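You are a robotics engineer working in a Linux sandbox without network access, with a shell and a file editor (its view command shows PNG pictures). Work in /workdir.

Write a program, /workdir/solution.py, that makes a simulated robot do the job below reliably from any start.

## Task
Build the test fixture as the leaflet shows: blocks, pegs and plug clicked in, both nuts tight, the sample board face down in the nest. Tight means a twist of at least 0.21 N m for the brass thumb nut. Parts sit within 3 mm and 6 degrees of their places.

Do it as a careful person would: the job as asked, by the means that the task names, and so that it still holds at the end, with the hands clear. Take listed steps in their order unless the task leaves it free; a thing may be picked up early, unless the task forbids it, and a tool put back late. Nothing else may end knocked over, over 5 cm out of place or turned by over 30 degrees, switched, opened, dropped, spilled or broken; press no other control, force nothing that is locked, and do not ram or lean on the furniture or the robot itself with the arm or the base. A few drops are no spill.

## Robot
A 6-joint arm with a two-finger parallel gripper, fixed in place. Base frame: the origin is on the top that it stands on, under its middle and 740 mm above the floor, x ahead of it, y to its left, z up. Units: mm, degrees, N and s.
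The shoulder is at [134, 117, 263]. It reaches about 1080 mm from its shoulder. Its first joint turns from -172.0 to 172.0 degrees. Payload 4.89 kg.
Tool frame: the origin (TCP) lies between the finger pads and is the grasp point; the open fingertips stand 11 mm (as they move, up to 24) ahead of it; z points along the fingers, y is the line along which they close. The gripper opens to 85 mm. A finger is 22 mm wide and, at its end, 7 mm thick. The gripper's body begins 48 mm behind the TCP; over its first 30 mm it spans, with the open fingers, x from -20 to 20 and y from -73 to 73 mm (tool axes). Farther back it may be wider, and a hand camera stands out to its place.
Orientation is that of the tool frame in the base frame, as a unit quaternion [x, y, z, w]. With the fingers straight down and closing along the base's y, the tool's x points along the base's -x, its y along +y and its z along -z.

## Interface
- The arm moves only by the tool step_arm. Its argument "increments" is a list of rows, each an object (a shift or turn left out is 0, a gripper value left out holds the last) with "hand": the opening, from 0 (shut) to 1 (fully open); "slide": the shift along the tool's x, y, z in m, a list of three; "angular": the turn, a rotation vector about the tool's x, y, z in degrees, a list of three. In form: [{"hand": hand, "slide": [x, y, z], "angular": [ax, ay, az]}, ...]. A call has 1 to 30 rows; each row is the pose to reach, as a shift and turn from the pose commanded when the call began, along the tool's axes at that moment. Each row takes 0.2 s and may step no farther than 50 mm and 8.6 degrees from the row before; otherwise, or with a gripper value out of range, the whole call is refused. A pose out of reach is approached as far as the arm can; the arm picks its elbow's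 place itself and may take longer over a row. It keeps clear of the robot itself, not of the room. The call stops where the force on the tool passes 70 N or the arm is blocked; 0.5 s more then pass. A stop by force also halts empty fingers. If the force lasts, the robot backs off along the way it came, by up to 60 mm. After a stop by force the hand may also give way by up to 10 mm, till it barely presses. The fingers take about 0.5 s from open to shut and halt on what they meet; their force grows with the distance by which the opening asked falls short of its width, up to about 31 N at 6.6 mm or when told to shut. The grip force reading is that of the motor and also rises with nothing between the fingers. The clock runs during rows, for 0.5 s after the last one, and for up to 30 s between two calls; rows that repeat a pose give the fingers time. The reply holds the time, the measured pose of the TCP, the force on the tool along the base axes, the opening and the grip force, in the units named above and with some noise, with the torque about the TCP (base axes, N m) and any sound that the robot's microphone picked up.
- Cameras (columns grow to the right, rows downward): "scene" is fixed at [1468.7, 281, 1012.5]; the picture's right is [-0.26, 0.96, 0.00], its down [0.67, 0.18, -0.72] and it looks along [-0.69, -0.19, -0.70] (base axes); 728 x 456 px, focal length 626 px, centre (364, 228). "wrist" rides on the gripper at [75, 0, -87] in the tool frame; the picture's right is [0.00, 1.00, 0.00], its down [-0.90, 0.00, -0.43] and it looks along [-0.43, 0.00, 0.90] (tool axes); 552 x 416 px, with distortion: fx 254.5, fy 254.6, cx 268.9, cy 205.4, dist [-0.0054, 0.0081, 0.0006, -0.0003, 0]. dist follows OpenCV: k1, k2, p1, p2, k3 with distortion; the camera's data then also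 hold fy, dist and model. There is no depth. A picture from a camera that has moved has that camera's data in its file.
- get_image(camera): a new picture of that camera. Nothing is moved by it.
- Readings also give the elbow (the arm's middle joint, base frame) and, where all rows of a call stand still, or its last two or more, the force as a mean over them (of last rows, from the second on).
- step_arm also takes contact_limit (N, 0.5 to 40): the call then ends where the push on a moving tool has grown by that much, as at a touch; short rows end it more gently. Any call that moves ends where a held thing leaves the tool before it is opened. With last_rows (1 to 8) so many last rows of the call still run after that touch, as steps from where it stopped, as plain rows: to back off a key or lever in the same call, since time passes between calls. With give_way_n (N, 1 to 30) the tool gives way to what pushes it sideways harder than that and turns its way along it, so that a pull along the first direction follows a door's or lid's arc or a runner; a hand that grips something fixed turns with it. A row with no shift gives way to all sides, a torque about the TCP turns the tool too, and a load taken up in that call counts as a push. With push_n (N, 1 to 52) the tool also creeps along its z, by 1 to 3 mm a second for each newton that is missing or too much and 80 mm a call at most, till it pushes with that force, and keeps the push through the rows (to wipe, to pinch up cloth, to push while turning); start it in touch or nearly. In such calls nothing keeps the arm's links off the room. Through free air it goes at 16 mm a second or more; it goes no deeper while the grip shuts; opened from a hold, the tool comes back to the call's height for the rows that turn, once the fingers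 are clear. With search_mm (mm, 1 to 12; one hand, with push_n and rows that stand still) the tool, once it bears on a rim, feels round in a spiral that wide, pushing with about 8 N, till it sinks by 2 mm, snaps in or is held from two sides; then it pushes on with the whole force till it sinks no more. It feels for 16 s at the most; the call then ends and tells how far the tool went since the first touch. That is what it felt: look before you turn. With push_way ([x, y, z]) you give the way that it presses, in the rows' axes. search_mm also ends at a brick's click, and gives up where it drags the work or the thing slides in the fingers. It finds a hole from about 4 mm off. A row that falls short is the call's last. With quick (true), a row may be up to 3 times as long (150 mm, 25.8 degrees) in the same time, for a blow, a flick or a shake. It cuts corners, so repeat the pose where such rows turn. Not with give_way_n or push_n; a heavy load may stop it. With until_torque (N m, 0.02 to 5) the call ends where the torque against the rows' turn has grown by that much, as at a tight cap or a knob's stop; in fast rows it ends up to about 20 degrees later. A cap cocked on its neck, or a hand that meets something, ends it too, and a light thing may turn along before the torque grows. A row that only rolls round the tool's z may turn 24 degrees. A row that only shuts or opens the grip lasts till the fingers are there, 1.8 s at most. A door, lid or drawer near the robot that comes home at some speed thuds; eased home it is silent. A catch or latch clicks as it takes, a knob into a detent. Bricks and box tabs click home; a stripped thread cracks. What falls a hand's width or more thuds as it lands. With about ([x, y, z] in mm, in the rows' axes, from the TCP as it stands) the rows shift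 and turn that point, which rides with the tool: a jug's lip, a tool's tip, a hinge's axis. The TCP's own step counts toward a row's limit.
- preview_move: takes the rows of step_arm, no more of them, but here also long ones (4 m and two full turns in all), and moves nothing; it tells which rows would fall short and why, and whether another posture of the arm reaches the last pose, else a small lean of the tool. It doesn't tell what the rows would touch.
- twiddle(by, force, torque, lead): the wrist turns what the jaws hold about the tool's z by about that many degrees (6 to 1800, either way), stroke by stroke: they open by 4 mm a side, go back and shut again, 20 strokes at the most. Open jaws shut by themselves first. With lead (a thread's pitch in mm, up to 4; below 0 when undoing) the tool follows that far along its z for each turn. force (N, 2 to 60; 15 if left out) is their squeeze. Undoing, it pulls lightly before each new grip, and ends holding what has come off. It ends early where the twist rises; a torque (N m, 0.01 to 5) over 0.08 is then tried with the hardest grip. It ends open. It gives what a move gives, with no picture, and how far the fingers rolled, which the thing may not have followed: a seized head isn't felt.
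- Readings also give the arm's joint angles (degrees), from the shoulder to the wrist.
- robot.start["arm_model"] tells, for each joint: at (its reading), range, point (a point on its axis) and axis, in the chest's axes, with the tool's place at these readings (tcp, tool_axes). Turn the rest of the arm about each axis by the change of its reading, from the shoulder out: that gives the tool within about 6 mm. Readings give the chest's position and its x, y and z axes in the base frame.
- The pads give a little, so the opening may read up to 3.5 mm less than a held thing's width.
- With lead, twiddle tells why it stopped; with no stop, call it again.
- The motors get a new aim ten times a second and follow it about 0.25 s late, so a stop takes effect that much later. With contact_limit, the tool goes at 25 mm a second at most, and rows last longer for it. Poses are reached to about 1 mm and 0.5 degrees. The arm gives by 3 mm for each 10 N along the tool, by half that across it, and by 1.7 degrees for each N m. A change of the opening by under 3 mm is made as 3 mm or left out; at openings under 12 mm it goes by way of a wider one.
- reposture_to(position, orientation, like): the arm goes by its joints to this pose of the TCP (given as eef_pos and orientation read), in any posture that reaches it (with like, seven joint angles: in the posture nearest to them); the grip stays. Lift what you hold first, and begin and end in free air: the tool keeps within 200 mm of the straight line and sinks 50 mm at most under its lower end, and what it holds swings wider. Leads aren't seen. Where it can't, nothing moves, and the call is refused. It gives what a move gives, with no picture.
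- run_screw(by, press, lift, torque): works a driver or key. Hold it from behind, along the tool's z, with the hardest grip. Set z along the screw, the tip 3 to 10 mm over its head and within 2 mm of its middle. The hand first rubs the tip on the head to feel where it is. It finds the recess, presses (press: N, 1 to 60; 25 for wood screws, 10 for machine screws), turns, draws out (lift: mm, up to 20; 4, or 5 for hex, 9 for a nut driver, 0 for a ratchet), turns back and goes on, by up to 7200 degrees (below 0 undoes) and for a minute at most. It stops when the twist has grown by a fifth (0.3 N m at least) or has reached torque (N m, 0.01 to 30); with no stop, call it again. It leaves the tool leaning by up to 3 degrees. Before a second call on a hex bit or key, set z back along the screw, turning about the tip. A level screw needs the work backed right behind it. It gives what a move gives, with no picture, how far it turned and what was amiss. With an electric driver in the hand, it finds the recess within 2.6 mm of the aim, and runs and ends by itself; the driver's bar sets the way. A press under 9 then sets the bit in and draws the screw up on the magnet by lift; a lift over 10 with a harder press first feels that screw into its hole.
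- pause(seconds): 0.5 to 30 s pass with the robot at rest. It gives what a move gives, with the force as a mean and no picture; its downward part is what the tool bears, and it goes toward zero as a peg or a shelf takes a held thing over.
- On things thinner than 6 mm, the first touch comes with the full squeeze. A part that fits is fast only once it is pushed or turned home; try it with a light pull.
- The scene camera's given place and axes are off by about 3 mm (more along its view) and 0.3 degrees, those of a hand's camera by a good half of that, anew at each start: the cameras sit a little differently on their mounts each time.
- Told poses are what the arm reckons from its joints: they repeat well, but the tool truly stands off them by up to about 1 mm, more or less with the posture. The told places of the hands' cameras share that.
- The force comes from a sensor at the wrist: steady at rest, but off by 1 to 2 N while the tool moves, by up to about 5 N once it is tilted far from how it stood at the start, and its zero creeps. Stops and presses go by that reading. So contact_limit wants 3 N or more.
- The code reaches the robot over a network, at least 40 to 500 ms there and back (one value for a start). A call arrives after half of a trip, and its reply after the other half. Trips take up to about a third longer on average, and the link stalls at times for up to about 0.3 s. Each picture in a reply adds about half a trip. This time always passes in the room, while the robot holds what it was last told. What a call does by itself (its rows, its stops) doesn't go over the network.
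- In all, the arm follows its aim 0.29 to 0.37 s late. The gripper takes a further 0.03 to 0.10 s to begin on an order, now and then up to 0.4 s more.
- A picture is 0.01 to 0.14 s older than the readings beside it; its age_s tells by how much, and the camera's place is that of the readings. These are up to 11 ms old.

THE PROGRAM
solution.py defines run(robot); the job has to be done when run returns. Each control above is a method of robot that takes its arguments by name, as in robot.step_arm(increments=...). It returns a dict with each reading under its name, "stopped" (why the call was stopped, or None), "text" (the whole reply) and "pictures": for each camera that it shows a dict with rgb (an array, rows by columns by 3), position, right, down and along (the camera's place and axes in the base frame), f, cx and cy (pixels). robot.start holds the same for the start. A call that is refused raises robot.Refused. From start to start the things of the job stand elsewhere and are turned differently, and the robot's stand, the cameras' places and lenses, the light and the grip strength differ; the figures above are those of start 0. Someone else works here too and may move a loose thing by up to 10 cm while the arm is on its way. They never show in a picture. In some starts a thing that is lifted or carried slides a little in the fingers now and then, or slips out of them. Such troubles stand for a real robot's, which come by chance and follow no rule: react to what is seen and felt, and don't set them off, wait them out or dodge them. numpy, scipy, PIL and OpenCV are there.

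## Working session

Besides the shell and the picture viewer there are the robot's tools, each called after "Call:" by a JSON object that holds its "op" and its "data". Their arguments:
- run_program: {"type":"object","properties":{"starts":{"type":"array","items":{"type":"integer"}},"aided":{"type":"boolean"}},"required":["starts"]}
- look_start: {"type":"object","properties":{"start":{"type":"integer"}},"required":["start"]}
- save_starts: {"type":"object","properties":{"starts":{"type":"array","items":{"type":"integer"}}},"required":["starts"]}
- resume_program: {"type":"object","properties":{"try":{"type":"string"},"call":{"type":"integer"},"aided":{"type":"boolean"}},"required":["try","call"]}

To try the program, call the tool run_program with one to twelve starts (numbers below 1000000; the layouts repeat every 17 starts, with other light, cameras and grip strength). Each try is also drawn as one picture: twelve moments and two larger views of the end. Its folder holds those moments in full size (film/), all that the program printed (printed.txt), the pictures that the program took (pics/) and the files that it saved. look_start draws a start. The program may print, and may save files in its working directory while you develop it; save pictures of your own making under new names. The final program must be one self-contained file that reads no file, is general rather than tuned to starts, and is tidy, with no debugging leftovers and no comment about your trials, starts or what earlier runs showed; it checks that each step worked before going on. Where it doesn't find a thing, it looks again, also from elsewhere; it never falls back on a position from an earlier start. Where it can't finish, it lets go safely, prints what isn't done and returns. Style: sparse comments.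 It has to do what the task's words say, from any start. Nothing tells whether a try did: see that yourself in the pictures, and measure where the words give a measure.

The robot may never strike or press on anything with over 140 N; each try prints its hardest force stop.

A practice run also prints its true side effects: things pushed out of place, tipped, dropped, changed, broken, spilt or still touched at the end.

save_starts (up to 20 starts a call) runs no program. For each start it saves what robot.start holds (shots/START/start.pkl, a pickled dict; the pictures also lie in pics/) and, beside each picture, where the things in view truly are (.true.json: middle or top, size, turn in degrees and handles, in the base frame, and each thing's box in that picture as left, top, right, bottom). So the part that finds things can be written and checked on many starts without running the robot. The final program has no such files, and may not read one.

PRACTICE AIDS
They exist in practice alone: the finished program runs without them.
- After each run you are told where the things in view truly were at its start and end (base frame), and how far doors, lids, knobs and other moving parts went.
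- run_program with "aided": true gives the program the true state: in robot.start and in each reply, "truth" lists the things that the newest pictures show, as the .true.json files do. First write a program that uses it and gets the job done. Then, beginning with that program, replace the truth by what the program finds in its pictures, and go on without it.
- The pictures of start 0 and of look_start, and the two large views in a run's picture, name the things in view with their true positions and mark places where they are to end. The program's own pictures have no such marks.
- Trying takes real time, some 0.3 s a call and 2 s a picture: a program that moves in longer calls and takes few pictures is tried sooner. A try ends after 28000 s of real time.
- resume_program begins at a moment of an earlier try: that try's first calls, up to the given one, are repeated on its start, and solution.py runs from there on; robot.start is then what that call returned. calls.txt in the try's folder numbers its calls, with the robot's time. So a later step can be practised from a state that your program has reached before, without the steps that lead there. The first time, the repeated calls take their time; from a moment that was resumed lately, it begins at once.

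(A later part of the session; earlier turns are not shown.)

```bash
cd /workdir && cat src/b_arm.py src/c_eye.py
```

```text
# ---------------------------------------------------------------- moving

class Arm:
    def __init__(self, robot, room):
        self.robot, self.room = robot, room
        self.load = None
        self.take(robot.start)
        self.aim = self.pose

    def take(self, reply):
        self.reply = reply
        self.pose = shift(*reply['eef_pos'])
        self.pose[:3, :3] = Rotation.from_quat(reply['orientation']).as_matrix()
        self.opening = reply['opening']
        self.force, self.torque = np.array(reply['wrist_force']), np.array(reply['torque'])

    def heard(self, word):
        return any(word in line for line in self.reply['text'].split('\n') if 'heard' in line)

    def call(self, poses, opening=None, **options):
        """One call through the tool poses; returns why it stopped, or None."""
        rows = []
        for pose in poses:
            move = between(self.aim, pose)
            rows.append({'slide': (move[:3] / 1000).tolist(), 'angular': move[3:].tolist()})
            if opening is not None:
                rows[-1]['hand'] = float(np.clip(opening / 85, 0, 1))
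        before = self.opening
        self.take(self.robot.step_arm(increments=rows, **options))
        text, stopped = self.reply['text'], self.reply['stopped']
        off = between(poses[-1], self.pose)
        if not stopped and 'out of reach' in text:
            stopped = 'out of reach'
        astray = norm(off[:3]) > 4 or norm(off[3:]) > 2
        self.aim = self.pose if stopped or astray or 'commanded pose' in text or 'push_n' in options else poses[-1]
        if self.load is not None and opening is None and (self.opening < before - 4 or 'left' in (stopped or '')):
            raise Lost('it left the fingers')
        if stopped and 'passed its limit' in stopped:
            raise Trouble('the hand ran into something')
        return stopped

    def follow(self, poses, opening=None, **options):
        for k in range(0, len(poses), 28):
            stopped = self.call(poses[k:k + 28], opening, **options)
            if stopped:
                return stopped
        return None

    def line(self, goal, step=20, twist=6, rest=0, **options):
        return self.follow(straight(self.aim, goal, step, twist) + [goal] * rest, **options)

    def settle(self, goal, **options):
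        """Goes straight to the goal and takes out what is left of the error."""
        if self.line(goal, step=12, rest=1, **options):
            raise Trouble('something is in the way')
        for _ in range(3):
            off = between(goal, self.pose)
            if np.abs(self.pose[:3, 3] - goal[:3, 3]).max() < 0.62 and np.abs(off[3:]).max() < 0.45:
                break
            self.aim = self.pose
            self.line(goal, rest=1)

    def set_opening(self, opening):
        self.call([self.aim], opening)

    def route(self, goal, opening):
        """Tool poses to the goal through free air: up, across by the joints, and down."""
        def clear(poses):
            return self.room.clearance(poses, opening, self.load)

        start, best, found = self.aim, -99, None
        need = min(2, clear([start]) - 1, clear([goal]) - 1)
        for lift, bow in product((0, 25, 50, 90, 140, 200, 280), (0, 40)):
            level = min(start[2, 3], goal[2, 3]) + lift
            first, last = (raised(end, max(0, level - end[2, 3])) for end in (start, goal))
            q0, q1 = inverse(first), inverse(last)
            if q0 is None or q1 is None:
                continue
            up, across, down = straight(start, first, 25, 8), self.sweep(q0, q1, bow), straight(last, goal, 25, 8)
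            gap = clear(across) if min(pose[2, 3] for pose in across) > level - 12 else -99
            if gap >= need and gap - lift / 100 > best and clear(up + down) >= need:
                best, found = gap - lift / 100, up + [first] * (len(up) > 1) + across + [last] * (len(down) > 1) + down
                if gap >= 14:
                    break
        return found

    @staticmethod
    def sweep(q0, q1, bow):
        count = int(np.abs(q1 - q0).max() / 7) + 2
        while True:
            way = [raised(forward(q0 + t * (q1 - q0))[0], bow * np.sin(np.pi * t)) for t in np.linspace(0, 1, count)]
            steps = np.array([between(a, b) for a, b in zip(way, way[1:])])
            if norm(steps[:, :3], axis=1).max() <= 34 and norm(steps[:, 3:], axis=1).max() <= 7.5:
                return way[1:]
            count += 1 + count // 5

    def travel(self, goal, opening=None):
        way = self.route(goal, max(self.opening, opening or 0))
        if way is None:
            raise Trouble('no free way')
        stopped = self.follow(way + [goal], opening)
        if stopped:
            raise Trouble(stopped)

    def effort(self, *poses):
        """The joint travel through the poses in degrees, endless if one is out of reach."""
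        joints = [inverse(pose) for pose in (self.aim, *poses)]
        if not all(in_range(q) for q in joints[1:]):
            return np.inf
        return sum(np.abs(b - a).max() for a, b in zip(joints, joints[1:]) if a is not None)


# ---------------------------------------------------------------- seeing

# hue from, hue to, saturation from, saturation to, least brightness (the table has 1)
COLOURS = {
    'base': (84, 128, 0.1, 1, 0.3), 'pink': (305, 358, 0.08, 0.6, 0.4), 'face': (42, 84, 0.06, 0.6, 0.55),
    'red': (352, 380, 0.33, 1, 0.3), 'yellow': (36, 64, 0.33, 1, 0.5), 'blue': (200, 245, 0.2, 1, 0.2),
    'orange': (16, 38, 0.25, 1, 0.5), 'plug': (250, 295, 0.15, 1, 0.2), 'spring': (116, 175, 0.1, 1, 0.15),
    'nut': (30, 66, 0.1, 1, 0.4), 'peg': (0, 360, 0, 0.11, 0.5),
}


def tint_of(images):
    """The colour in which a camera shows the grey table."""
    pixels = np.vstack([image.reshape(-1, 3)[::7] for image in images]).astype(np.float32)
    pixels = pixels[(pixels.min(axis=1) > 75) & (pixels.max(axis=1) < 245)]
    chroma = pixels / pixels.mean(axis=1, keepdims=True)
    cast = np.median(chroma, axis=0)
    for _ in range(3):
        grey = norm(chroma - cast, axis=1) < 0.08
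        cast = np.median(chroma[grey], axis=0)
    return cast * np.median(pixels[grey])


class View:
    """One picture with its camera."""

    def __init__(self, picture, tool=None, opening=0.0):
        self.rgb, self.tool = picture['rgb'], tool
        u, _, vt = np.linalg.svd(np.array([picture['right'], picture['down'], picture['along']]).T)
        self.told = shift(*picture['position'])
        self.told[:3, :3] = u @ vt
        self.focal = np.array([picture['f'], picture.get('fy', picture['f'])])
        self.centre = np.array([picture['cx'], picture['cy']])
        self.dist = picture.get('dist', [0] * 5)
        self.smooth = cv2.GaussianBlur(self.rgb.astype(np.float32), (0, 0), 0.6)
        self.correct(np.zeros(6))
        self.balance(tint_of([self.rgb]) if tool is None else np.full(3, 160.0))
        self.free = np.zeros(self.rgb.shape[:2], np.uint8)
        self.free[4:-4, 4:-4] = 1
        if tool is not None:
            for box in finger_boxes(opening) + [((-20, -40, -75), (20, 40, -48))]:
                corners = np.array(list(product(*zip(*box))))
                self.hide(apply(tool, np.maximum(corners, (-99, -99, -80))))

    def correct(self, six):
        self.pose = self.told @ nudge(six)

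    def balance(self, tint):
        self.hsv = cv2.cvtColor((self.smooth / tint).astype(np.float32), cv2.COLOR_RGB2HSV)
        self.fields = {}

    def hide(self, points):
        hull = cv2.convexHull(np.round(self.project(points)).astype(np.int32))
        cv2.fillConvexPoly(self.free, hull, 0)
        cv2.polylines(self.free, [hull], True, 0, 5)

    def project(self, points):
        local = (np.asarray(points, float) - self.pose[:3, 3]) @ self.pose[:3, :3]
        x, y = np.moveaxis(local[..., :2] / np.maximum(local[..., 2:], 1.0), -1, 0)
        k1, k2, p1, p2, k3 = self.dist
        r2 = np.minimum(x * x + y * y, 4)
        gain = 1 + r2 * (k1 + r2 * (k2 + r2 * k3))
        return np.stack([x * gain + 2 * p1 * x * y + p2 * (r2 + 2 * x * x),
                         y * gain + p1 * (r2 + 2 * y * y) + 2 * p2 * x * y], axis=-1) * self.focal + self.centre

    @staticmethod
    def pick(image, pixels, mode=cv2.INTER_LINEAR):
        pixels = np.clip(np.atleast_3d(pixels.T).T if pixels.ndim == 2 else pixels, -9, 9999).astype(np.float32)
        return cv2.remap(image, pixels, None, mode)

    def shows(self, pixels):
        u, v = np.moveaxis(np.clip(np.round(pixels), 0, np.array(self.free.shape[::-1]) - 1).astype(int), -1, 0)
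        return self.free[v, u] > 0

    def field(self, colour):
        if colour not in self.fields:
            hue, saturation, value = np.moveaxis(self.hsv, -1, 0)
            if colour == 'dark':
                mask = np.clip((0.88 - value) / 0.16, 0, 1) * ((saturation < 0.25) | (value < 0.4))
            else:
                h0, h1, s0, s1, v0 = COLOURS[colour]
                mask = ((hue - h0) % 360 <= h1 - h0) & (saturation >= s0) & (saturation <= s1) & (value >= v0)
            self.fields[colour] = mask.astype(np.float32)
        return self.fields[colour]

    def share(self, colour, points):
        """The share of those points in sight that have the colour, and the share that are in sight."""
        pixels = self.project(points)
        seen = self.shows(pixels)
        if not seen.any():
            return 0.0, 0.0
        return self.pick(self.field(colour), pixels[seen][None]).mean(), seen.mean()

    def edges(self, model, reach):
        """For outline points (place, tangent, wall): the nearest edges, their normals and which are usable."""
        place, tangent, wall = model[:, :3], model[:, 3:6], model[:, 6:9]
        pixels = self.project(place)
        along = self.project(place + 0.5 * tangent) - pixels
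        along /= norm(along, axis=1, keepdims=True) + 1e-9
        across = along[:, ::-1] * (-1, 1)
        offsets = np.arange(-reach - 1, reach + 1.01, 0.25)
        line = pixels[:, None] + offsets[:, None] * across[:, None]
        profile = sum(self.pick(self.smooth, line + k * along[:, None], cv2.INTER_CUBIC) for k in (-1, 0, 1)) / 3
        slope, offsets = norm(profile[:, 6:] - profile[:, :-6], axis=2), offsets[3:-3]
        inner = slope[:, 1:-1]
        peaks = inner * (inner >= slope[:, :-2]) * (inner > slope[:, 2:])
        k = 1 + np.argmax(peaks * np.exp(-0.5 * (offsets[1:-1] / reach) ** 2), axis=1)
        rows = np.arange(len(k))
        a, b, c = slope[rows, k - 1], slope[rows, k], slope[rows, k + 1]
        found = offsets[k] + 0.25 * np.clip(0.5 * (a - c) / np.minimum(a - 2 * b + c, -1e-6), -1, 1)
        facing = (np.cross(wall, tangent) * (self.pose[:3, 3] - place)).sum(axis=1) > 0
        width = np.abs(((self.project(place + wall) - pixels) * across).sum(axis=1))
        usable = self.shows(pixels) & ~(facing & (width > 0.6) & (width < 3.5))
        return pixels + found[:, None] * across, across, usable, usable & (peaks.max(axis=1) > 8)


def outline(corners, z, wall, spacing=4.0):
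    """Points on a level polygon, anticlockwise round solids and clockwise round holes."""
    rows = []
    for a, b in zip(np.array(corners, float), np.roll(corners, -1, axis=0)):
        length = norm(b - a)
        for t in np.linspace(1.5, length - 1.5, max(3, int(length / spacing))) / length:
            rows.append([*(a + t * (b - a)), z, *((b - a) / length), 0, 0, 0, -wall])
    return np.array(rows)


def oblong(lx, ly, z, wall, x=0.0, y=0.0, hole=False, spacing=4.0):
    corners = np.array([(-1, -1), (1, -1), (1, 1), (-1, 1)]) * (lx / 2, ly / 2) + (x, y)
    return outline(corners[::-1] if hole else corners, z, wall, spacing)


def ring(diameter, z, wall, x=0.0, y=0.0, hole=False, count=20):
    angle = np.arange(count) * 2 * np.pi / count
    c, s, way, one = np.cos(angle), np.sin(angle), -1 if hole else 1, np.ones(count)
    return np.c_[x + c * diameter / 2, y + s * diameter / 2, z * one, -s * way, c * way, 0 * one,
                 0 * one, 0 * one, -wall * one]


def posed(pose, model):
    return np.c_[apply(pose, model[:, :3]), model[:, 3:6] @ pose[:3, :3].T, model[:, 6:9] @ pose[:3, :3].T]


def fit(views, build, count, reaches=(6, 3, 2, 2), stiffness=0.03):
    """Fits the parameters of build(x), an outline, to the views; also gives the share of it that matches."""
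    x = np.zeros(count)
    for reach in reaches:
        model = build(x)
        found = [view.edges(model, reach) for view in views]

        def misses(x):
            place = build(x)[:, :3]
            return np.concatenate([((view.project(place[good]) - pixels[good]) * across[good]).sum(axis=1)
                                   for view, (pixels, across, _, good) in zip(views, found)])

        x = least_squares(lambda x: np.r_[misses(x), stiffness * x], x, loss='cauchy', f_scale=0.2 * reach,
                          max_nfev=25).x
    usable = sum(entry[2].sum() for entry in found)
    return x, (np.abs(misses(x)) < 0.7).sum() / max(usable, 12)


def fit_flat(views, model, pose, **options):
    """Refines a pose by sliding and turning it on a level."""
    def moved(x):
        return flat(*(pose[:2, 3] + x[:2]), x[2]) @ shift(*-pose[:2, 3]) @ pose

    x, quality = fit(views, lambda x: posed(moved(x), model), 3, **options)
    return moved(x), quality


def top_view(views, colour, frame, size, z, cell):
    """A map of the colour on a level: 1 where it is, -1 where it is not, 0 where no view shows the place."""
    x, y = np.meshgrid(*(np.arange(-(half // cell), half // cell + 1) * cell for half in np.array(size) / 2))
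    points = apply(frame, np.stack([x, y, 0 * x], axis=-1))
    points[..., 2] = z
    result, steepest = np.zeros(x.shape, np.float32), np.zeros(x.shape)
    for view in views:
        pixels, ray = view.project(points), view.pose[:3, 3] - points
        steep = ray[..., 2] / norm(ray, axis=-1) ** 2 * view.shows(pixels)
        result = np.where(steep > steepest, 2 * view.pick(view.field(colour), pixels) - 1, result)
        steepest = np.maximum(steepest, steep)
    return result


def match(views, pattern, frame, size, yaws, cell=2.0, allowed=None):
    """The best place of a pattern in an area round the frame, and its score from -1 to 1.

    A pattern lists (colour, height, weight, lx, ly, x, y): oblongs that should or should not have a colour.
    """
    half = int(max(np.hypot(abs(x) + lx / 2, abs(y) + ly / 2) for *_, lx, ly, x, y in pattern) / cell) + 2
    gx, gy = np.meshgrid(*[np.arange(-half, half + 1) * cell] * 2)
    stamps = {}
    for colour, z, weight, lx, ly, x, y in pattern:
        stamp = stamps.setdefault((colour, z), np.zeros(gx.shape, np.float32))
        stamp[(np.abs(gx - x) <= lx / 2) & (np.abs(gy - y) <= ly / 2)] = weight
    total = sum(np.abs(stamp).sum() for stamp in stamps.values())
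    padded = np.array(size) + 2 * half * cell
    maps = {key: top_view(views, key[0], frame, padded, key[1], cell) for key in stamps}
    best, place = -2.0, None
    for yaw in yaws:
        spin = cv2.getRotationMatrix2D((half, half), -float(yaw), 1)
        score = sum(cv2.matchTemplate(maps[key], cv2.warpAffine(stamp, spin, stamp.shape), cv2.TM_CCORR)
                    for key, stamp in stamps.items()) / total
        x, y = np.meshgrid(*((np.arange(n) - n // 2) * cell for n in score.shape[::-1]))
        if allowed is not None:
            score[~allowed(apply(frame, np.stack([x, y, 0 * x], axis=-1)))] = -1
        k = np.unravel_index(np.argmax(score), score.shape)
        if score[k] > best:
            best, place = score[k], frame @ flat(x[k], y[k], yaw)
    return flat(*place[:2, 3], yaw_of(place)), best
```

```bash
cd /workdir && cat src/d_find.py src/e_bench.py src/z_dev.py devlib.py ed.py sheet.py
```

```text
# ---------------------------------------------------------------- finding the things

def patch(colour, z, lx, ly, border=12):
    return [(colour, z, -1, lx + 2 * border, ly + 2 * border, 0, 0), (colour, z, 1, lx, ly, 0, 0)]


def board_pattern(face_up, z):
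    side = 1 if face_up else -1
    colour = 'face' if face_up else 'dark'
    pattern = [(colour, z, -1, 104, 76, 0, 0), (colour, z, 1.5, 51, 56, -16.3, 0), (colour, z, 1.5, 33, 39, 25.6, 8.5 * side)]
    if face_up:
        pattern += [('face', z, 0, 27, 38, 26.5, 8.5), ('dark', z + 4, 2, 25, 36, 26.5, 8.5),
                    ('dark', z + 4, -2, 14, 24, 26.5, 8.5), ('dark', z + 4, 2, 12, 16, 3.7, -20.3)]
    return pattern


BOARD_CORNERS = [(-42, -28), (9.3, -28), (9.3, -11), (42, -11), (42, 28), (-42, 28)]
PATTERNS = {
    'board': board_pattern(True, TRAY_TOP + 4),
    'base': patch('base', BASE_TOP, 250, 155),
    'spring tray': patch('pink', TRAY_TOP, 220, 100),
    'block tray': patch('pink', TRAY_TOP, 200, 70),
    'plate': patch('dark', PLATE_THICK, 190, 130) + [('dark', PLATE_THICK, 0, 130, 66, 0, 0),
                                                     ('orange', 26, 12, 12, 28, 50, -7)],
}
OUTLINES = {
    'board': outline(BOARD_CORNERS, 2, 4, 3),
    'back': outline(BOARD_CORNERS[::-1], -2, -4, 3),
    'base': np.vstack([oblong(250, 155, BASE_TOP, 12, spacing=12)]
                      + [oblong(lx, ly, BASE_TOP, 0, x, y, True, 3) for x, y, lx, ly in SLOTS.values()]),
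    'spring tray': oblong(220, 100, TRAY_TOP, TRAY_TOP),
    'block tray': oblong(200, 70, TRAY_TOP, TRAY_TOP),
    'leaflet': oblong(420, 300, 0, 0, 0, 150, spacing=10),
    'plate': np.vstack([oblong(190, 130, PLATE_THICK, PLATE_THICK, spacing=6),
                        oblong(45.7, 56.6, PLATE_THICK, PLATE_THICK, -11.45, 0, True)]
                       + [oblong(8.6, 8.6, PLATE_THICK, 0, x, y, True) for x, y in SOCKETS]
                       + [ring(9.3, PLATE_THICK, 0, x, y, True, 10) for x in (-80, 80) for y in (-50, 50)]),
}
LEAST_SCORE = {'spring tray': 0.3, 'block tray': 0.3, 'plate': 0.6, 'board': 0.55}

# a part's colour, and the radius and heights of a core that shows it
CORES = {'red': ('red', 3, 4, 12), 'yellow': ('yellow', 3, 4, 12), 'blue': ('blue', 3, 4, 12),
         'coupler': ('orange', 4, 15, 17), 'plug': ('plug', 5, 12, 30), 'spring': ('spring', 4, 10, 20),
         'peg': ('peg', 3, 8, 14), 'nut': ('nut', 8, 8, 14)}


def core(name):
    _, radius, low, high = CORES[kind_of(name)]
    return np.vstack([ring(2 * radius, z, 0, count=8)[:, :3] for z in np.linspace(low, high, 3)])


def find_base(views, frame, size):
    """The base's pose; its slots tell which end is which."""
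    pose, score = match(views, PATTERNS['base'], frame, size, range(0, 180, 3), 3.0)
    slots = [(x, y + dy, BASE_TOP) for x, y, _, _ in SLOTS.values() for dy in (-8, -4, 0, 4, 8)]

    def shade(candidate):
        total = 0
        for view in views:
            pixels = view.project(apply(candidate, slots))
            total += np.where(view.shows(pixels), view.pick(view.hsv[..., 2], pixels[None])[0], 1).sum()
        return total

    fitted = [fit_flat(views, OUTLINES['base'], pose @ turn('z', a))[0] for a in (0, 180)]
    return min(fitted, key=shade), score


def calibrate(views, base):
    """The base's pose and the hand camera's error on its mount, from views of the base all round."""
    def build(x):
        for view in views:
            view.correct(x[3:])
        return posed(base @ flat(*x[:3]), OUTLINES['base'])

    x, quality = fit(views, build, 9, reaches=(7, 4, 2, 2), stiffness=0.3)
    return base @ flat(*x[:3]), x[3:], quality


def find_leaflet(views, base):
    """Looks behind the base for an outline that is brighter inside than outside."""
    rim = oblong(420, 300, 0, 0, 0, 150, spacing=36)
    outward = np.cross(rim[:, 3:6], (0, 0, 1))
    best = np.array([0.0, 220.0, 0.0])
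    for span, counts, reach in (((200, 150, 40), (21, 25, 21), 9), ((24, 14, 6), (9, 9, 9), 4)):
        tries = best + np.array(list(product(*(np.linspace(-s, s, n) for s, n in zip(span, counts)))))
        poses = np.array([base @ flat(*at) for at in tries]) @ EASEL
        score = 0
        for view in views:
            inner, outer = (view.project((rim[:, :3] + side * reach * outward) @ poses[:, :3, :3].transpose(0, 2, 1)
                                         + poses[:, None, :3, 3]) for side in (-1, 1))
            bright = view.hsv[..., 2] * (1 - view.hsv[..., 1])
            step = np.clip(view.pick(bright, inner) - np.maximum(view.pick(bright, outer), 0.95), -0.1, 0.15)
            score = score + (step * view.shows(inner) * view.shows(outer)).sum(axis=1)
        best = tries[np.argmax(score)]
    return fit_flat(views, OUTLINES['leaflet'], poses[np.argmax(score)], reaches=(4, 3, 2))


# ---------------------------------------------------------------- keeping track of the bench

class Bench:
    """Looks at the things and keeps the room's model up to date."""

    def __init__(self, robot):
        self.robot, self.room = robot, Room()
        self.arm, self.at = Arm(robot, self.room), self.room.at
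        self.lens_error, self.tint = np.zeros(6), None
        self.in_tray = {name: tray for tray, pockets in POCKETS.items() for name in pockets}
        self.done = []

    def snap(self):
        picture = self.robot.get_image(camera='wrist')['pictures']['wrist']
        view = View(picture, self.arm.pose, self.arm.opening)
        if self.tint is None:
            self.tint = tint_of([view.rgb])
        view.correct(self.lens_error)
        view.balance(self.tint)
        return view

    def viewpoint(self, point, distance, headings, tilts=(0, 10, 20, 30, 45)):
        """A free tool pose from which the hand's camera sees the point; headings count from the base's."""
        options = []
        for heading, tilt in product(headings, tilts):
            tool = turn('z', yaw_of(self.at['base']) + heading) @ DOWN @ turn('y', tilt)
            eye = tool @ LENS @ turn('y', 14)
            goal = shift(*(point - apply(eye, (0, 0, distance)))) @ tool
            options.append((10 * abs(tilt) + self.arm.effort(goal), goal))
        options.sort(key=lambda option: option[0])
        return next((goal for _, goal in options if self.room.clearance([goal], 0) > 10), None)

    def look(self, point, distance, headings=range(0, 360, 45), **options):
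        goal = self.viewpoint(point, distance, headings, **options)
        if goal is None:
            raise Trouble('no place to look from')
        self.arm.travel(goal, 0)
        return self.snap()

    def overview(self, x, y=20):
        return self.look(apply(self.at['base'], (x, y, 0)), 440, (90, -90))

    def first_look(self):
        """Finds base and leaflet with the scene camera, then looks closer on the side away from the robot."""
        picture = self.robot.start['pictures']['scene']
        for height in (0, 340, 460, 580):
            if height:
                self.arm.line(raised(self.arm.aim, max(height - self.arm.aim[2, 3], 20)), step=30)
                picture = self.robot.get_image(camera='scene')['pictures']['scene']
            scene = View(picture)
            base, score = match([scene], PATTERNS['base'], np.eye(4), (1800, 1800), range(0, 180, 5), 5.0)
            if score > 0.7:
                break
        if score < 0.4:
            raise Trouble('the base is not in sight')
        base = base @ turn('z', 0 if inv(base)[1, 3] > 0 else 180)
        self.at['base'] = base = fit_flat([scene], OUTLINES['base'], base, reaches=(8, 6, 3, 2))[0]
        self.at['leaflet'] = leaflet = find_leaflet([scene], base)[0]
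        if self.arm.aim[2, 3] < 330:
            self.arm.line(raised(self.arm.aim, 340 - self.arm.aim[2, 3]), step=30)
        for y in range(20, 200, 30):
            goal = self.viewpoint(apply(base, (270 + y, y, 0)), 440, (90, -90))
            if goal is not None and shoulder_gap(leaflet, inverse(goal)[:1]) > 8:
                break
        view = self.overview(270 + y, y)
        seen, quality = fit_flat([view], OUTLINES['base'], base, reaches=(10, 6, 3, 2))
        if quality > 0.6:
            self.at['base'], scene.pose = seen, seen @ inv(base) @ scene.pose
        self.at['leaflet'] = find_leaflet([scene, view], self.at['base'])[0]
        self.find_things([view], ('spring tray', 'plate'), strict=False)
        return view

    def measure_base(self, far):
        """Measures the base and the hand camera's mounting, and finds the loose things."""
        for x in (0, 60, -60):
            views = [far, self.overview(x)]
            self.at['base'], score = find_base(views[1:], self.at['base'], (120, 120))
            middle = apply(self.at['base'], (0, 0, BASE_TOP))
            close = []
            for heading in (90, 0, 180, -90):
                if len(close) < 3 and self.viewpoint(middle, 230, (heading,), (-10, 0)) is not None:
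                    close.append(self.look(middle, 230, (heading,), tilts=(-10, 0)))
            views.append(self.overview(-270))
            self.tint = tint_of([view.rgb for view in views])
            for view in views:
                view.balance(self.tint)
            self.at['base'], self.lens_error, quality = calibrate(views + close, self.at['base'])
            if score > 0.7 and quality > 0.7:
                return views
        raise Trouble('the base could not be measured')

    def find_things(self, views, names, strict=True):
        for name in names:
            others = [other for other in ('base', 'spring tray', 'block tray') if other != name]
            period = 360 if name in ('plate', 'board') else 180
            pose, score = match(views, PATTERNS[name], self.at['base'], (1200, 700), range(0, period, 5), 3.0,
                                self.room.off(others))
            if score > LEAST_SCORE[name]:
                pose = raised(pose, TRAY_TOP + 2) if name == 'board' else pose
                pose = fit_flat(views, OUTLINES[name], pose)[0]
                if name in POCKETS:
                    pose = max((pose, pose @ turn('z', 180)), key=lambda way: self.filling(name, way, views))
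                self.move_to(name, pose)
            elif strict:
                raise Trouble(f'the {name} is not in sight')

    def filling(self, tray, pose, views):
        """How well the colours on a tray agree with the parts that should be in it."""
        return sum(np.prod(view.share(CORES[kind_of(name)][0], apply(pose @ shift(*POCKETS[tray][name]), core(name))))
                   for name, holder in self.in_tray.items() if holder == tray for view in views)

    def move_to(self, name, pose):
        self.at[name] = pose
        if name == 'board' and abs(pose[2, 3] - TRAY_TOP - 2) < 1:
            self.at['rest'] = raised(pose, -pose[2, 3])
        for part, tray in self.in_tray.items():
            if tray == name:
                self.at[part] = pose @ shift(*POCKETS[tray][part])

    def survey(self, names):
        """Looks over the whole bench again."""
        here = apply(inv(self.at['base']), self.arm.aim[:3, 3])[0]
        views = [self.overview(x) for x in sorted((-270, 0, 290), key=lambda x: abs(x - here))]
        self.find_things(views, names)

    def confirm(self, name, view):
        """Corrects a part's pose from a close view; False if it is not where it was."""
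        thing = self.in_tray.get(name, name)
        pose, quality = fit_flat([view], self.outline_of(thing), self.at[thing], reaches=(8, 4, 2, 2))
        if quality < 0.55:
            return False
        self.move_to(thing, pose)
        return thing == name or view.share('pink', apply(self.at[name], core(name)))[0] < 0.4

    def outline_of(self, name):
        if name == 'board' and self.at[name][2, 2] < 0:
            return OUTLINES['back']
        return OUTLINES[name]


# ======================= development hooks
import pickle, sys, inspect, traceback, time as _time
np.set_printoptions(suppress=True, precision=2, linewidth=200)
_TRUE = {'red': 'red probe block', 'yellow': 'yellow probe block', 'blue': 'blue probe block', 'coupler': 'coil coupler', 'plate': 'nest plate',
         'board': 'sample board', 'spring': 'green spring', 'peg': 'white guide peg', 'nut': 'brass thumb nut', 'plug': 'plug', 'leaflet': 'leaflet'}
_log = open('log.txt', 'w')
def log(*a):
    print(*a, file=_log); _log.flush()
def _where():
    return '<'.join(f.function for f in inspect.stack()[2:9] if f.function not in ('run', '_run', 'wrapped', 'build', 'call', 'follow', 'line', 'attempt', '<module>', '<listcomp>', '_run_code', '_run_module_as_main', 'run_path', '_run_module_code'))
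class _Spy:
    def __init__(self, robot):
        self.robot, self.start, self.Refused, self.n, self.job = robot, robot.start, robot.Refused, 0, None
        self.k = 0
    def step_arm(self, **k):
        r = self.robot.step_arm(**k); self.k += 1
        extra = '; '.join(l for l in r['text'].split('\n') if not l.startswith(('chest', 'elbow', 'joint', 'eef', 'orient', 'wrist_f', 'torque', 'opening', 'grip_f', 'time', 'mean f')))
        log('%d t%.0f' % (self.k, r['time']), _where()[:48], len(k['increments']), {a: b for a, b in k.items() if a != 'increments'} or '', r['eef_pos'], 'F', r['wrist_force'], 'tz', r['torque'][2], 'o', r['opening'], extra)
        return r
    def pause(self, **k):
        self.k += 1
        return self.robot.pause(**k)
    def get_image(self, camera):
        r = self.robot.get_image(camera=camera); self.n += 1; self.k += 1
        j = self.job; w = _where()
        name = '%03d_%s_%s' % (self.n, w.split('<')[1 if '<' in w else 0], (j.held or '').replace(' ', ''))
        d = dict(r); d.update(tool=j.arm.pose, opening=j.arm.opening, at=dict(j.at), held=j.held, in_hand=getattr(j, 'in_hand', None), lens=j.lens_error, tint=j.tint, in_tray=dict(j.in_tray))
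        pickle.dump(d, open(name + '.pkl', 'wb')); cv2.imwrite(name + '.png', r['pictures'][camera]['rgb'][..., ::-1])
        s = ''
        if j.held and 'truth' in r:
            kind = kind_of(j.held); P = j.arm.pose @ j.in_hand
            pts = part_points(kind); mid = apply(P, (pts.min(0) + pts.max(0)) / 2)
            T = [t for t in r['truth'] if _TRUE[kind] in t['name']]
            if T:
                t = min(T, key=lambda t: norm(t['centre'] - mid))
                s = 'HELD %s off(tool) %s tilt %s/%.0f yaw %s/%.0f' % (j.held, j.arm.pose[:3, :3].T @ (t['centre'] - mid), t['tilt'], np.degrees(np.arccos(np.clip(P[2, 2], -1, 1))), t['yaw'], yaw_of(P))
        log('%d PIC' % self.k, name, s)
        return r
_run = run
_init = Bench.__init__
def _new_init(self, robot):
    robot.job = self; self.held = None; _init(self, robot)
Bench.__init__ = _new_init
_fit = fit
def fit(*a, **k):
    x, q = _fit(*a, **k); log('      fit', _where()[:50], x, '%.2f' % q); return x, q
_match = match
def match(*a, **k):
    p, q = _match(*a, **k); log('      match', _where()[:50], p[:2, 3], '%.0f %.2f' % (yaw_of(p), q)); return p, q
_tinit = Trouble.__init__
def _new_tinit(self, *a):
    log('TROUBLE', a, _where()); _tinit(self, *a)
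Trouble.__init__ = _new_tinit
def run(robot):
    try:
        _run(_Spy(robot))
    except Exception:
        print(traceback.format_exc().split('\n')[-2]); log(traceback.format_exc())
import pickle, glob, sys, time, os
for f in sorted(os.path.basename(g)[:-3] for g in glob.glob('/workdir/src/[a-y]_*.py')):
    if os.path.exists(f'/workdir/src/{f}.py'): exec(open(f'/workdir/src/{f}.py').read())
np.set_printoptions(suppress=True, precision=2, linewidth=170)
def loadv(f):
    r = pickle.load(open(f,'rb')); cam = list(r['pictures'])[0]
    v = View(r['pictures'][cam], r['tool'] if cam=='wrist' else None, r['opening']); v.truth = r.get('truth', []); v.r = r
    return v
def save(name, ims, cols=1):
    h = max(i.shape[0] for i in ims); w = max(i.shape[1] for i in ims)
    S = np.zeros(((len(ims) + cols - 1) // cols * h, cols * w, 3), np.uint8)
    for k, im in enumerate(ims): S[k // cols * h:k // cols * h + im.shape[0], k % cols * w:k % cols * w + im.shape[1]] = im
    cv2.imwrite(name, S[..., ::-1])
def draw(v, models, sc=1, mask=True):
    im = v.rgb.copy()
    if mask: im[v.free == 0, 2] = 120
    im = cv2.resize(im, None, fx=sc, fy=sc, interpolation=cv2.INTER_CUBIC)
    for m in models:
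        for u in (v.project(m[:, :3]) + .5) * sc - .5:
            if abs(u).max() < 9000: cv2.circle(im, tuple(np.round(u).astype(int)), 1 if sc > 1 else 0, (255, 0, 0), -1)
    return im
def sub(p,a,b,n=1):
    p='/workdir/src/'+p
    s=open(p).read(); assert a in s,(p,a); open(p,'w').write(s.replace(a,b) if n==0 else s.replace(a,b,n))
def cut(p,a,b,new):
    p='/workdir/src/'+p
    s=open(p).read(); i=s.index(a); j=s.index(b,i) if b else len(s); open(p,'w').write(s[:i]+new+s[j:])
import sys, cv2, numpy as np
# sheet.py out cols scale rot files...
out, cols, sc, rot = sys.argv[1], int(sys.argv[2]), float(sys.argv[3]), int(sys.argv[4])
ims = []
for f in sys.argv[5:]:
    crop = None
    if ':' in f:
        f, c = f.split(':'); crop = list(map(int, c.split(',')))
    im = cv2.imread(f)
    if crop: im = im[crop[1]:crop[3], crop[0]:crop[2]]
    if rot: im = im[::-1, ::-1]
    im = cv2.resize(im, None, fx=sc, fy=sc, interpolation=cv2.INTER_CUBIC if sc >= 1 else cv2.INTER_AREA)
    cv2.putText(im, f.split('/')[-1][:-4], (4, 14), 0, 0.45, (0, 0, 255), 1)
    ims.append(im)
h = max(i.shape[0] for i in ims); w = max(i.shape[1] for i in ims)
rows = (len(ims) + cols - 1) // cols
S = np.zeros((rows * h, cols * w, 3), np.uint8)
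for k, im in enumerate(ims):
    S[k // cols * h:k // cols * h + im.shape[0], k % cols * w:k % cols * w + im.shape[1]] = im
cv2.imwrite(out, S)
```

```bash
cd /workdir && cat src/f_job.py
```

```text
# ---------------------------------------------------------------- the job

# width across the jaws, and height of the fingertips over the part's seat
HOLDS = {'red': (44, 2), 'yellow': (44, 2), 'blue': (44, 2), 'coupler': (32, 2), 'plug': (34, 10),
         'peg': (14, 2), 'spring': (16, 9), 'nut': (27.5, 4), 'plate': (14, 16), 'board': (56, 0)}
WAYS_ROUND = {'peg': range(0, 360, 90), 'spring': range(0, 360, 30), 'nut': range(0, 360, 30)}
PITCH, TIGHT = 1.25, 0.35


def grip(width, tips, yaw=0.0, tilt=0.0, depth=0.0):
    """The tool's pose on a part, with the middle of the fingertips `depth` beyond the point `tips`."""
    return shift(*tips) @ turn('z', yaw) @ DOWN @ turn('y', tilt) @ shift(z=depth - tip_ahead(width))


def upright_grips(kind):
    """The ways to take an upright part from above, each with a cost."""
    width, height = HOLDS[kind]
    if kind == 'plate':
        return [(abs(tilt), grip(width, (-50, 0, height), yaw, tilt)) for yaw in (90, -90) for tilt in (0, 10, -10, 20, -20)]
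    offsets = (0,) if kind in ('spring', 'nut') else (0, 1.2, -1.2, 2.4, -2.4)
    return [(abs(tilt) + abs(offset),
             turn('z', yaw) @ grip(width, (offset, 0, height + 11 * abs(np.sin(np.radians(tilt)))), 0, tilt))
            for yaw in WAYS_ROUND.get(kind, (0, 180)) for offset in offsets for tilt in (0, 8, -8, 16, -16, 25, -25)]


def way_in(tool, length=60):
    return [tool @ shift(z=-back) for back in (0, length / 4, length / 2, length)]


class Job(Bench):
    def __init__(self, robot):
        super().__init__(robot)
        self.held = None
        self.leaflet_home = None

    def plan(self, name, grips, goals):
        """The cheapest grip that is clear both at the part and at one of the goals, and that goal."""
        width, place = HOLDS[kind_of(name)][0], self.at[name]
        options = [(cost + self.arm.effort(place @ hold, goal @ hold) / 100, k, goal)
                   for (k, (cost, hold)), goal in product(enumerate(grips), goals)]
        at_part, best, choice = {}, -0.5, None
        for cost, k, goal in sorted(options, key=lambda option: option[0])[:400]:
            hold = grips[k][1]
            if cost < np.inf and k not in at_part:
                at_part[k] = self.clear(name, place @ hold, width, 10)
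            if cost < np.inf and at_part[k] > best:
                gap = min(at_part[k], self.clear(name, goal @ hold, width, 6))
                if gap > best + 0.1:
                    best, choice = gap, (hold, goal)
                if gap > 1.2:
                    break
        if choice is None:
            raise Trouble(f'no room to take the {name}')
        return choice

    def clear(self, name, tool, width, slack):
        return min(self.room.clearance(way_in(tool), width + slack, without=(name,)),
                   self.room.clearance([tool, raised(tool, 70)], width, without=(name,)))

    def fetch(self, name, grips, goals, away=70):
        """Looks at a part from close by, takes it and lifts it; returns the goal that suits the grip."""
        width = HOLDS[kind_of(name)][0]
        for _ in range(5):
            hold, goal = self.plan(name, grips, goals)
            before = self.at[name]
            self.arm.travel(before @ hold @ shift(z=-away), width + 12)
            if not self.confirm(name, self.snap()):
                self.search(name)
            elif apart(before, self.at[name]) < 8 and self.clear(name, self.at[name] @ hold, width, 10) > -0.5:
                break
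        else:
            raise Trouble(f'the {name} was not found')
        tool = self.at[name] @ hold
        self.arm.line(tool @ shift(z=-32), opening=width + 10)
        self.arm.settle(tool, contact_limit=8)
        self.arm.set_opening(0)
        if not -4 < self.arm.opening - width < 2:
            self.let_go(width + 10)
            raise Trouble(f'the {name} was not gripped')
        off = between(tool, self.arm.pose)
        self.hold(name, inv(hold @ shift(off[0], 0, off[2]) @ turn('y', off[4])))
        start = self.arm.aim
        self.arm.follow([raised(start, dz) for dz in (3, 6, 10, 14, 20, 30, 45, 60, 70)])
        return goal

    def search(self, name):
        self.survey([self.in_tray.get(name, name)])

    def hold(self, name, in_hand):
        self.held, self.in_hand = name, in_hand
        self.arm.load = balls(apply(in_hand, part_points(kind_of(name))), 0)
        self.at.pop(name, None)
        self.in_tray.pop(name, None)

    def let_go(self, opening, place=None, back=70):
        if self.held:
            self.at[self.held] = self.arm.pose @ self.in_hand if place is None else place
        self.held = self.arm.load = None
        self.arm.set_opening(opening)
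        start = self.arm.aim
        self.arm.follow([start @ shift(z=-back * share) for share in (0.05, 0.12, 0.25, 0.45, 0.7, 1)])

    def carry(self, goal, above):
        """Brings the held part over its goal; returns the tool's pose for the part at the goal."""
        self.arm.travel(raised(goal @ inv(self.in_hand), above))
        self.check_hold()
        return goal @ inv(self.in_hand)

    def check_hold(self):
        self.snap()

    def push(self, force, search):
        down = self.arm.aim[2, :3] * -1
        options = {'push_way': down.tolist()} if down[2] < 0.999 else {}
        if search:
            options['search_mm'] = search
        self.arm.call([self.arm.aim] * 3, push_n=force, **options)

    def height_over(self, tool):
        return self.arm.pose[2, 3] - tool[2, 3]

    def click_in(self, name, place):
        kind = kind_of(name)
        ways = [place @ turn('z', yaw) for yaw in WAYS_ROUND.get(kind, (0, 180))]
        if kind != 'peg':
            ways = [min(ways, key=lambda way: abs(wrap(yaw_of(way) - yaw_of(self.at[name]))))]
        goal = self.fetch(name, upright_grips(kind), ways)
        for search, force in ((3, 30), (5, 36), (7, 42)):
            tool = self.carry(goal, 30)
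            self.arm.settle(raised(tool, TONGUE + 2), contact_limit=10)
            self.push(force, search)
            if self.arm.heard('snap') and self.height_over(tool) < 2.5:
                self.let_go(HOLDS[kind][0] + 6, goal)
                return
            self.arm.line(raised(self.arm.aim, 25), step=5)
        raise Trouble(f'the {name} did not click in')

    def lower(self, tool, start, limit, force):
        """Lowers the held part over posts or between guides, feeling for the way if it lands on them."""
        self.arm.settle(raised(tool, start), contact_limit=limit)
        for search in (2, 3, 5, 0):
            self.arm.line(shift(*self.arm.aim[:2, 3] - tool[:2, 3], -3) @ tool, step=4, contact_limit=limit)
            if self.height_over(tool) < 2:
                return True
            if search:
                self.push(force, search)
        self.arm.line(raised(self.arm.aim, start + 15 - self.height_over(tool)), step=5)
        return False

    def thread_on(self, name, place, start, limit, force):
        """Lowers a spring or the plate over the posts."""
        kind = kind_of(name)
        goal = self.fetch(name, upright_grips(kind), [place @ turn('z', yaw) for yaw in WAYS_ROUND.get(kind, (0,))])
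        for _ in range(2):
            if self.lower(self.carry(goal, start + 15), start, limit, force):
                self.let_go(HOLDS[kind][0] + 10, goal)
                return
        raise Trouble(f'the {name} did not go down over the posts')

    def screw_on(self, name, place):
        width = HOLDS['nut'][0]
        grips = [(cost, hold) for cost, hold in upright_grips('nut') if cost == 0]
        goal = self.fetch(name, grips, [place @ turn('z', yaw) for yaw in WAYS_ROUND['nut']])
        tool = self.carry(goal, 35)
        self.arm.settle(raised(tool, 19), contact_limit=8)
        self.push(6, 2)
        height = self.height_over(tool)
        if height > 13:
            raise Trouble(f'the {name} did not find its post')
        self.at[name], self.held, self.arm.load = goal, None, None
        seated = flat(*self.arm.pose[:2, 3], 0, tool[2, 3]) @ DOWN
        self.tighten(name, seated @ turn('z', -inverse(seated)[5]), height)
        self.let_go(width + 10)

    def tighten(self, name, seated, height):
        """Turns the gripped nut down in strokes; `seated` is the tool on the tight nut, its last joint at 0."""
        def tool(roll, turned):
            return raised(seated, max(height - PITCH * turned / 360, 0)) @ turn('z', roll)

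        width = HOLDS['nut'][0]
        roll = inverse(self.arm.aim)[5]
        low = high = roll
        while low > -165 and self.room.clearance([tool(low - 5, 1e4)], width + 10, without=(name,)) > 1:
            low -= 5
        while high < 165 and self.room.clearance([tool(high + 5, 1e4)], width + 10, without=(name,)) > 1:
            high += 5
        turned, snug = 0.0, False
        while turned < (height / PITCH + 5) * 360:
            if high - roll < (6 if snug else 30):
                self.arm.set_opening(width + 10)
                self.arm.follow([tool(angle, turned) for angle in np.linspace(roll, low, 17)[1:]] + [tool(low, turned)])
                self.arm.set_opening(0)
                roll = low
                if abs(self.arm.opening - width) > 3:
                    raise Trouble(f'the {name} is no longer in the fingers')
            if snug:
                self.arm.call([tool(roll + 4, turned)] * 2)
            else:
                angles = np.linspace(roll, high, int((high - roll) / 16) + 2)[1:]
                snug = bool(self.arm.call([tool(angle, turned + angle - roll) for angle in angles], until_torque=0.2))
            now = inverse(self.arm.aim)[5]
            turned, roll = turned + now - roll, now
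            print('nut', round(turned), round(roll), self.arm.torque, self.arm.force, self.arm.reply['stopped'])
            if snug and self.arm.torque[2] > TIGHT:
                return
        raise Trouble(f'the {name} does not get tight')

    # ------------------------------------------------------------ the sample board

    def board_to_edge(self):
        """Sets the board on the base with its wide end standing out over the front edge."""
        edge = self.at['base'] @ flat(NEST_X, -65.5, 90, BASE_TOP + 2)
        grips = [(abs(tilt) / 5, grip(56, (-27, 0, 0), yaw, tilt, depth))
                 for yaw in (0, 180) for tilt in range(-50, 51, 10) for depth in (6,)]
        self.fetch('board', grips, [edge])
        tool = self.carry(edge, 30)
        self.arm.settle(raised(tool, 6), contact_limit=4)
        self.arm.line(raised(tool, -3), step=1.5, contact_limit=4)
        self.let_go(68, edge)

    def turn_board_over(self):
        """Takes the overhanging end from the front, rolls it over and lays it on the table."""
        hold = grip(56, (-28, 0, 0), 180, 76, 11)
        for _ in range(3):
            before = self.at['board']
            self.arm.travel(before @ hold @ shift(z=-45), 68)
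            if not self.confirm('board', self.snap()):
                raise Trouble('the board is not at the edge')
            if apart(before, self.at['board']) < 5:
                break
        self.arm.settle(self.at['board'] @ hold, contact_limit=6)
        self.arm.set_opening(0)
        if abs(self.arm.opening - 55) > 3:
            self.let_go(68)
            raise Trouble('the board was not gripped')
        self.hold('board', inv(self.arm.pose) @ self.at['board'])
        self.arm.line(raised(self.arm.aim, 80), step=12)
        self.check_hold()
        arc, resting = self.lay_down_arc()
        self.arm.travel(raised(arc[0], 40))
        self.check_hold()
        self.arm.settle(raised(arc[0], 6), contact_limit=6)
        self.arm.follow(arc + arc[-1:])
        self.let_go(68, resting)

    def lay_down_arc(self):
        """Tool poses that set the coil end on a free spot and pivot the board flat between the fingers."""
        pivot = apply(self.in_hand, (-28, 0, 0))
        options = []
        for x, y, heading in product(range(-90, 91, 30), (-125, -140), range(0, 360, 15)):
            spot = self.at['base'] @ flat(x, y, heading)
            resting = spot @ shift(z=6) @ turn('y', -5) @ turn('x', 180)
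            boards = [spot @ shift(38, 0, 7) @ turn('y', lean) @ shift(-38) @ turn('x', 180) for lean in np.linspace(45, 9, 20)]
            first = boards[0] @ inv(self.in_hand)
            arc = [shift(*apply(board, (-28, 0, 0))) @ rotation(first) @ turn('y', swing) @ shift(*-pivot)
                   for board, swing in zip(boards, np.linspace(0, 18, 20))]
            options.append((self.arm.effort(first, arc[-1]) / 20 + abs(x) / 30 + abs(y + 125) / 5, arc, resting))
        solids = self.room.solids(('table',))
        for cost, arc, resting in sorted(options, key=lambda option: option[0]):
            if (cost < np.inf and self.room.gap(solids, balls(apply(resting, part_points('board')), 0)) > 16
                    and self.room.clearance([raised(arc[0], 40), arc[0], *way_in(arc[-1])], 68, without=('table',)) > 8):
                return arc, resting
        raise Trouble('no room to lay the board down')

    def board_into_nest(self):
        nest = self.at['base'] @ flat(NEST_X, 0, 0, BASE_TOP + SPRING_HIGH + PLATE_THICK + 7) @ turn('x', 180)
        grips = [(abs(tilt), turn('x', 180) @ grip(56, (-6, 0, 0), yaw, tilt, 3)) for yaw in (0, 180) for tilt in (0,)]
        self.fetch('board', grips, [nest])
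        self.check_hold()
        if not self.lower(self.carry(nest, 35), 22, 3, 5):
            raise Trouble('the board did not go into the nest')
        self.let_go(64, nest)

    # ------------------------------------------------------------ the leaflet

    def leaflet_spot(self, wish, sweep_gap):
        """The place nearest to the wish that the leaflet can be slid to."""
        base, now = self.at['base'], self.at['leaflet']
        foot = apply(inv(EASEL), oblong(420, 192, 4, 0, 0, 96, spacing=15)[:, :3])
        points = np.vstack([part_points('leaflet', 25), foot])
        solids = self.room.solids(('table', 'leaflet'))

        def gap(pose):
            return self.room.gap(solids, balls(apply(pose, points), 0))

        steps = product(range(-40, 181, 20), range(-40, 181, 20), range(-30, 16, 5))
        for dx, dy, yaw in sorted(steps, key=lambda step: norm(np.array(step) * (1, 1, 3))):
            middle = wish[:3, 3] + base[:3, :3] @ (dx, dy, 0)
            goal = shift(*middle) @ turn('z', yaw) @ shift(*-wish[:3, 3]) @ wish
            if apply(inv(base) @ goal, foot)[:, 1].max() < 470 and shoulder_gap(goal) > sweep_gap:
                room = 25 if sweep_gap > 0 else 3
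                if gap(goal) > room and all(gap(pose) > min(gap(now) - 2, 3) for pose in straight(now, goal, 20, 5)):
                    return goal
        raise Trouble('no room for the leaflet')

    def move_leaflet(self, wish, sweep_gap):
        """Takes the leaflet by its top edge and carries it just over the table."""
        place, goal = self.at['leaflet'], self.leaflet_spot(wish, sweep_gap)
        grips = [(abs(tilt) + self.arm.effort(place @ hold, goal @ hold) / 100, hold)
                 for yaw, tilt in product((0, 180), (0, 15, -15, 30, -30))
                 for hold in [shift(0, 300, -3) @ turn('x', -90) @ grip(6, (0, 0, -22), yaw, tilt)]]
        hold = next((hold for _, hold in sorted(grips, key=lambda option: option[0])
                     if self.room.clearance(way_in(place @ hold, 90) + way_in(goal @ hold, 90), 50, without=('leaflet',)) > 15), None)
        if hold is None:
            raise Trouble('the leaflet is out of reach')
        self.arm.travel(place @ hold @ shift(z=-90), 50)
        self.snap()
        self.arm.line(self.at['leaflet'] @ hold @ shift(z=-45))
        self.arm.settle(self.at['leaflet'] @ hold, contact_limit=5)
        self.snap()
        self.arm.set_opening(0)
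        if not 1 < self.arm.opening < 14:
            self.let_go(50, back=90)
            raise Trouble('the leaflet was not gripped')
        self.arm.line(raised(self.arm.aim, 7), step=2)
        self.arm.line(raised(goal @ hold, 7), step=5, twist=1, contact_limit=8)
        self.arm.line(raised(self.arm.aim, -7), step=2, rest=1)
        self.at['leaflet'] = self.arm.pose @ inv(hold)
        self.snap()
        self.let_go(50, back=90)

    # ------------------------------------------------------------ the whole

    def steps(self):
        base = self.at['base']
        plate = base @ shift(NEST_X, 0, BASE_TOP + SPRING_HIGH)
        slot = {name: base @ shift(x, y, BASE_TOP) for name, (x, y, _, _) in SLOTS.items()}
        steps = [(name, self.click_in, slot[name]) for name in ('red', 'yellow', 'blue', 'coupler')]
        steps += [(f'spring {k + 1}', self.thread_on, base @ shift(*post, BASE_TOP), 52, 6, 6)
                  for k, post in enumerate(sorted(THREADED + PLAIN))]
        steps += [('plate', self.thread_on, plate, 30, 8, 8)]
        steps += [(f'nut {k + 1}', self.screw_on, base @ shift(*post, plate[2, 3] + PLATE_THICK))
                  for k, post in enumerate(THREADED)]
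        steps += [(f'peg {k + 1}', self.click_in, plate @ shift(*socket, PLATE_THICK)) for k, socket in enumerate(SOCKETS)]
        return steps + [('plug', self.click_in, slot['plug'])]

    def flip_board(self):
        self.board_to_edge()
        self.turn_board_over()

    def attempt(self, name, step, *arguments):
        for _ in range(3):
            place, tray = self.at[name], self.in_tray.get(name)
            try:
                return step(*arguments)
            except Lost:
                self.held = self.arm.load = None
                self.at[name] = place
                if tray:
                    self.in_tray[name] = tray
                self.look(self.arm.pose[:3, 3] * (1, 1, 0), 230)
        raise Trouble('too many tries')

    def build(self):
        far = self.first_look()
        if shoulder_gap(self.at['leaflet']) < 3:
            self.leaflet_home = self.at['leaflet']
            self.move_leaflet(self.leaflet_home, 18)
        views = self.measure_base(far)
        self.find_things(views, ('spring tray', 'block tray', 'plate', 'board'))
        self.attempt('board', self.flip_board)
        for name, step, *arguments in self.steps():
            self.attempt(name, step, name, *arguments)
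            self.done.append(name)
        self.attempt('board', self.board_into_nest)
        self.look(apply(self.at['base'], (0, 0, 60)), 200)
        if self.leaflet_home is not None:
            self.move_leaflet(self.leaflet_home, -99)


def run(robot):
    Job(robot).build()
```

```bash
cd /workdir && ls runs/020_start0 runs/020_start5; tail -n 40 runs/020_start0/log.txt | cut -c1-260; tail -n 12 runs/020_start5/log.txt | cut -c1-260
```

```text
runs/020_start0:
001_look_.pkl
001_look_.png
002_look_.pkl
002_look_.png
003_look_.pkl
003_look_.png
004_look_.pkl
004_look_.png
005_look_.pkl
005_look_.png
006_look_.pkl
006_look_.png
007_fetch_.pkl
007_fetch_.png
008_check_hold_board.pkl
008_check_hold_board.png
calls.txt
film
film.png
log.txt
pics
printed.txt
solution.py

runs/020_start5:
001_look_.pkl
001_look_.png
002_move_leaflet_.pkl
002_move_leaflet_.png
003_move_leaflet_.pkl
003_move_leaflet_.png
004_move_leaflet_.pkl
004_move_leaflet_.png
005_look_.pkl
005_look_.png
006_look_.pkl
006_look_.png
007_look_.pkl
007_look_.png
008_look_.pkl
008_look_.png
009_look_.pkl
009_look_.png
calls.txt
film
film.png
log.txt
pics
printed.txt
solution.py
      match find_things [ 315.67 -184.26] 45 0.54
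      fit fit_flat<find_things [ 2.15  0.01 -2.39] 0.98
      match find_things [644.74 335.3 ] 25 0.93
      fit fit_flat<find_things [-0.4   1.17  0.2 ] 0.80
      match find_things [283.94  -3.93] 30 0.70
      fit fit_flat<find_things [-0.03  0.81 -0.85] 0.65
14 t51 travel<fetch<board_to_edge<flip_board 28  [317.8, -36.3, 150.1] F [0.1, 0.1, 0.4] tz 0.01 o 68.4 
15 t54 travel<fetch<board_to_edge<flip_board 11  [297.0, 3.8, 88.5] F [-0.4, 0.3, 0.1] tz 0.03 o 68.4 
16 PIC 007_fetch_ 
      fit fit_flat<confirm<fetch<board_to_edge<flip_board [-0.46  0.15 -0.72] 0.87
17 t56 fetch<board_to_edge<flip_board 2  [279.6, -5.6, 55.8] F [0.5, 0.4, 0.2] tz 0.0 o 65.6 
18 t59 settle<fetch<board_to_edge<flip_board 4 {'contact_limit': 8} [265.4, -12.3, 27.9] F [-0.1, -0.6, 0.0] tz -0.03 o 65.6 
19 t61 set_opening<fetch<board_to_edge<flip_board 1  [265.4, -12.3, 28.1] F [0.6, 0.4, 0.4] tz 0.0 o 56.0 
20 t64 fetch<board_to_edge<flip_board 9  [265.0, -12.4, 97.8] F [0.1, 0.4, -0.8] tz 0.02 o 56.0 
21 t69 travel<carry<board_to_edge<flip_board 18  [511.9, 10.5, 78.1] F [0.4, -1.5, -0.8] tz 0.03 o 56.0 
22 PIC 008_check_hold_board HELD board off(tool) [-0.2  -0.28  3.61] tilt 5/0 yaw 45.0/135
23 t72 settle<board_to_edge<flip_board 4 {'contact_limit': 4} [512.0, 10.3, 54.7] F [0.1, -0.6, -1.7] tz -0.03 o 56.0 stopped in row 4: the force on the tool changed by as much as was asked; the commanded pose now lies on the row's line, as far along as the to
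TROUBLE ('something is in the way',) settle<board_to_edge<flip_board
Traceback (most recent call last):
  File "solution.py", line 1296, in run
    _run(_Spy(robot))
    ~~~~^^^^^^^^^^^^^
  File "solution.py", line 1238, in run
    Job(robot).build()
    ~~~~~~~~~~~~~~~~^^
  File "solution.py", line 1227, in build
    self.attempt('board', self.flip_board)
    ~~~~~~~~~~~~^^^^^^^^^^^^^^^^^^^^^^^^^^
  File "solution.py", line 1211, in attempt
    return step(*arguments)
  File "solution.py", line 1204, in flip_board
    self.board_to_edge()
    ~~~~~~~~~~~~~~~~~~^^
  File "solution.py", line 1083, in board_to_edge
    self.arm.settle(raised(tool, 6), contact_limit=4)
    ~~~~~~~~~~~~~~~^^^^^^^^^^^^^^^^^^^^^^^^^^^^^^^^^^
  File "solution.py", line 361, in settle
    raise Trouble('something is in the way')
<run_path>.Trouble: something is in the way

    self.board_to_edge()
    ~~~~~~~~~~~~~~~~~~^^
  File "solution.py", line 1081, in board_to_edge
    self.fetch('board', grips, [edge])
    ~~~~~~~~~~^^^^^^^^^^^^^^^^^^^^^^^^
  File "solution.py", line 930, in fetch
    hold, goal = self.plan(name, grips, goals)
                 ~~~~~~~~~^^^^^^^^^^^^^^^^^^^^
  File "solution.py", line 919, in plan
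    raise Trouble(f'no room to take the {name}')
<run_path>.Trouble: no room to take the board
```

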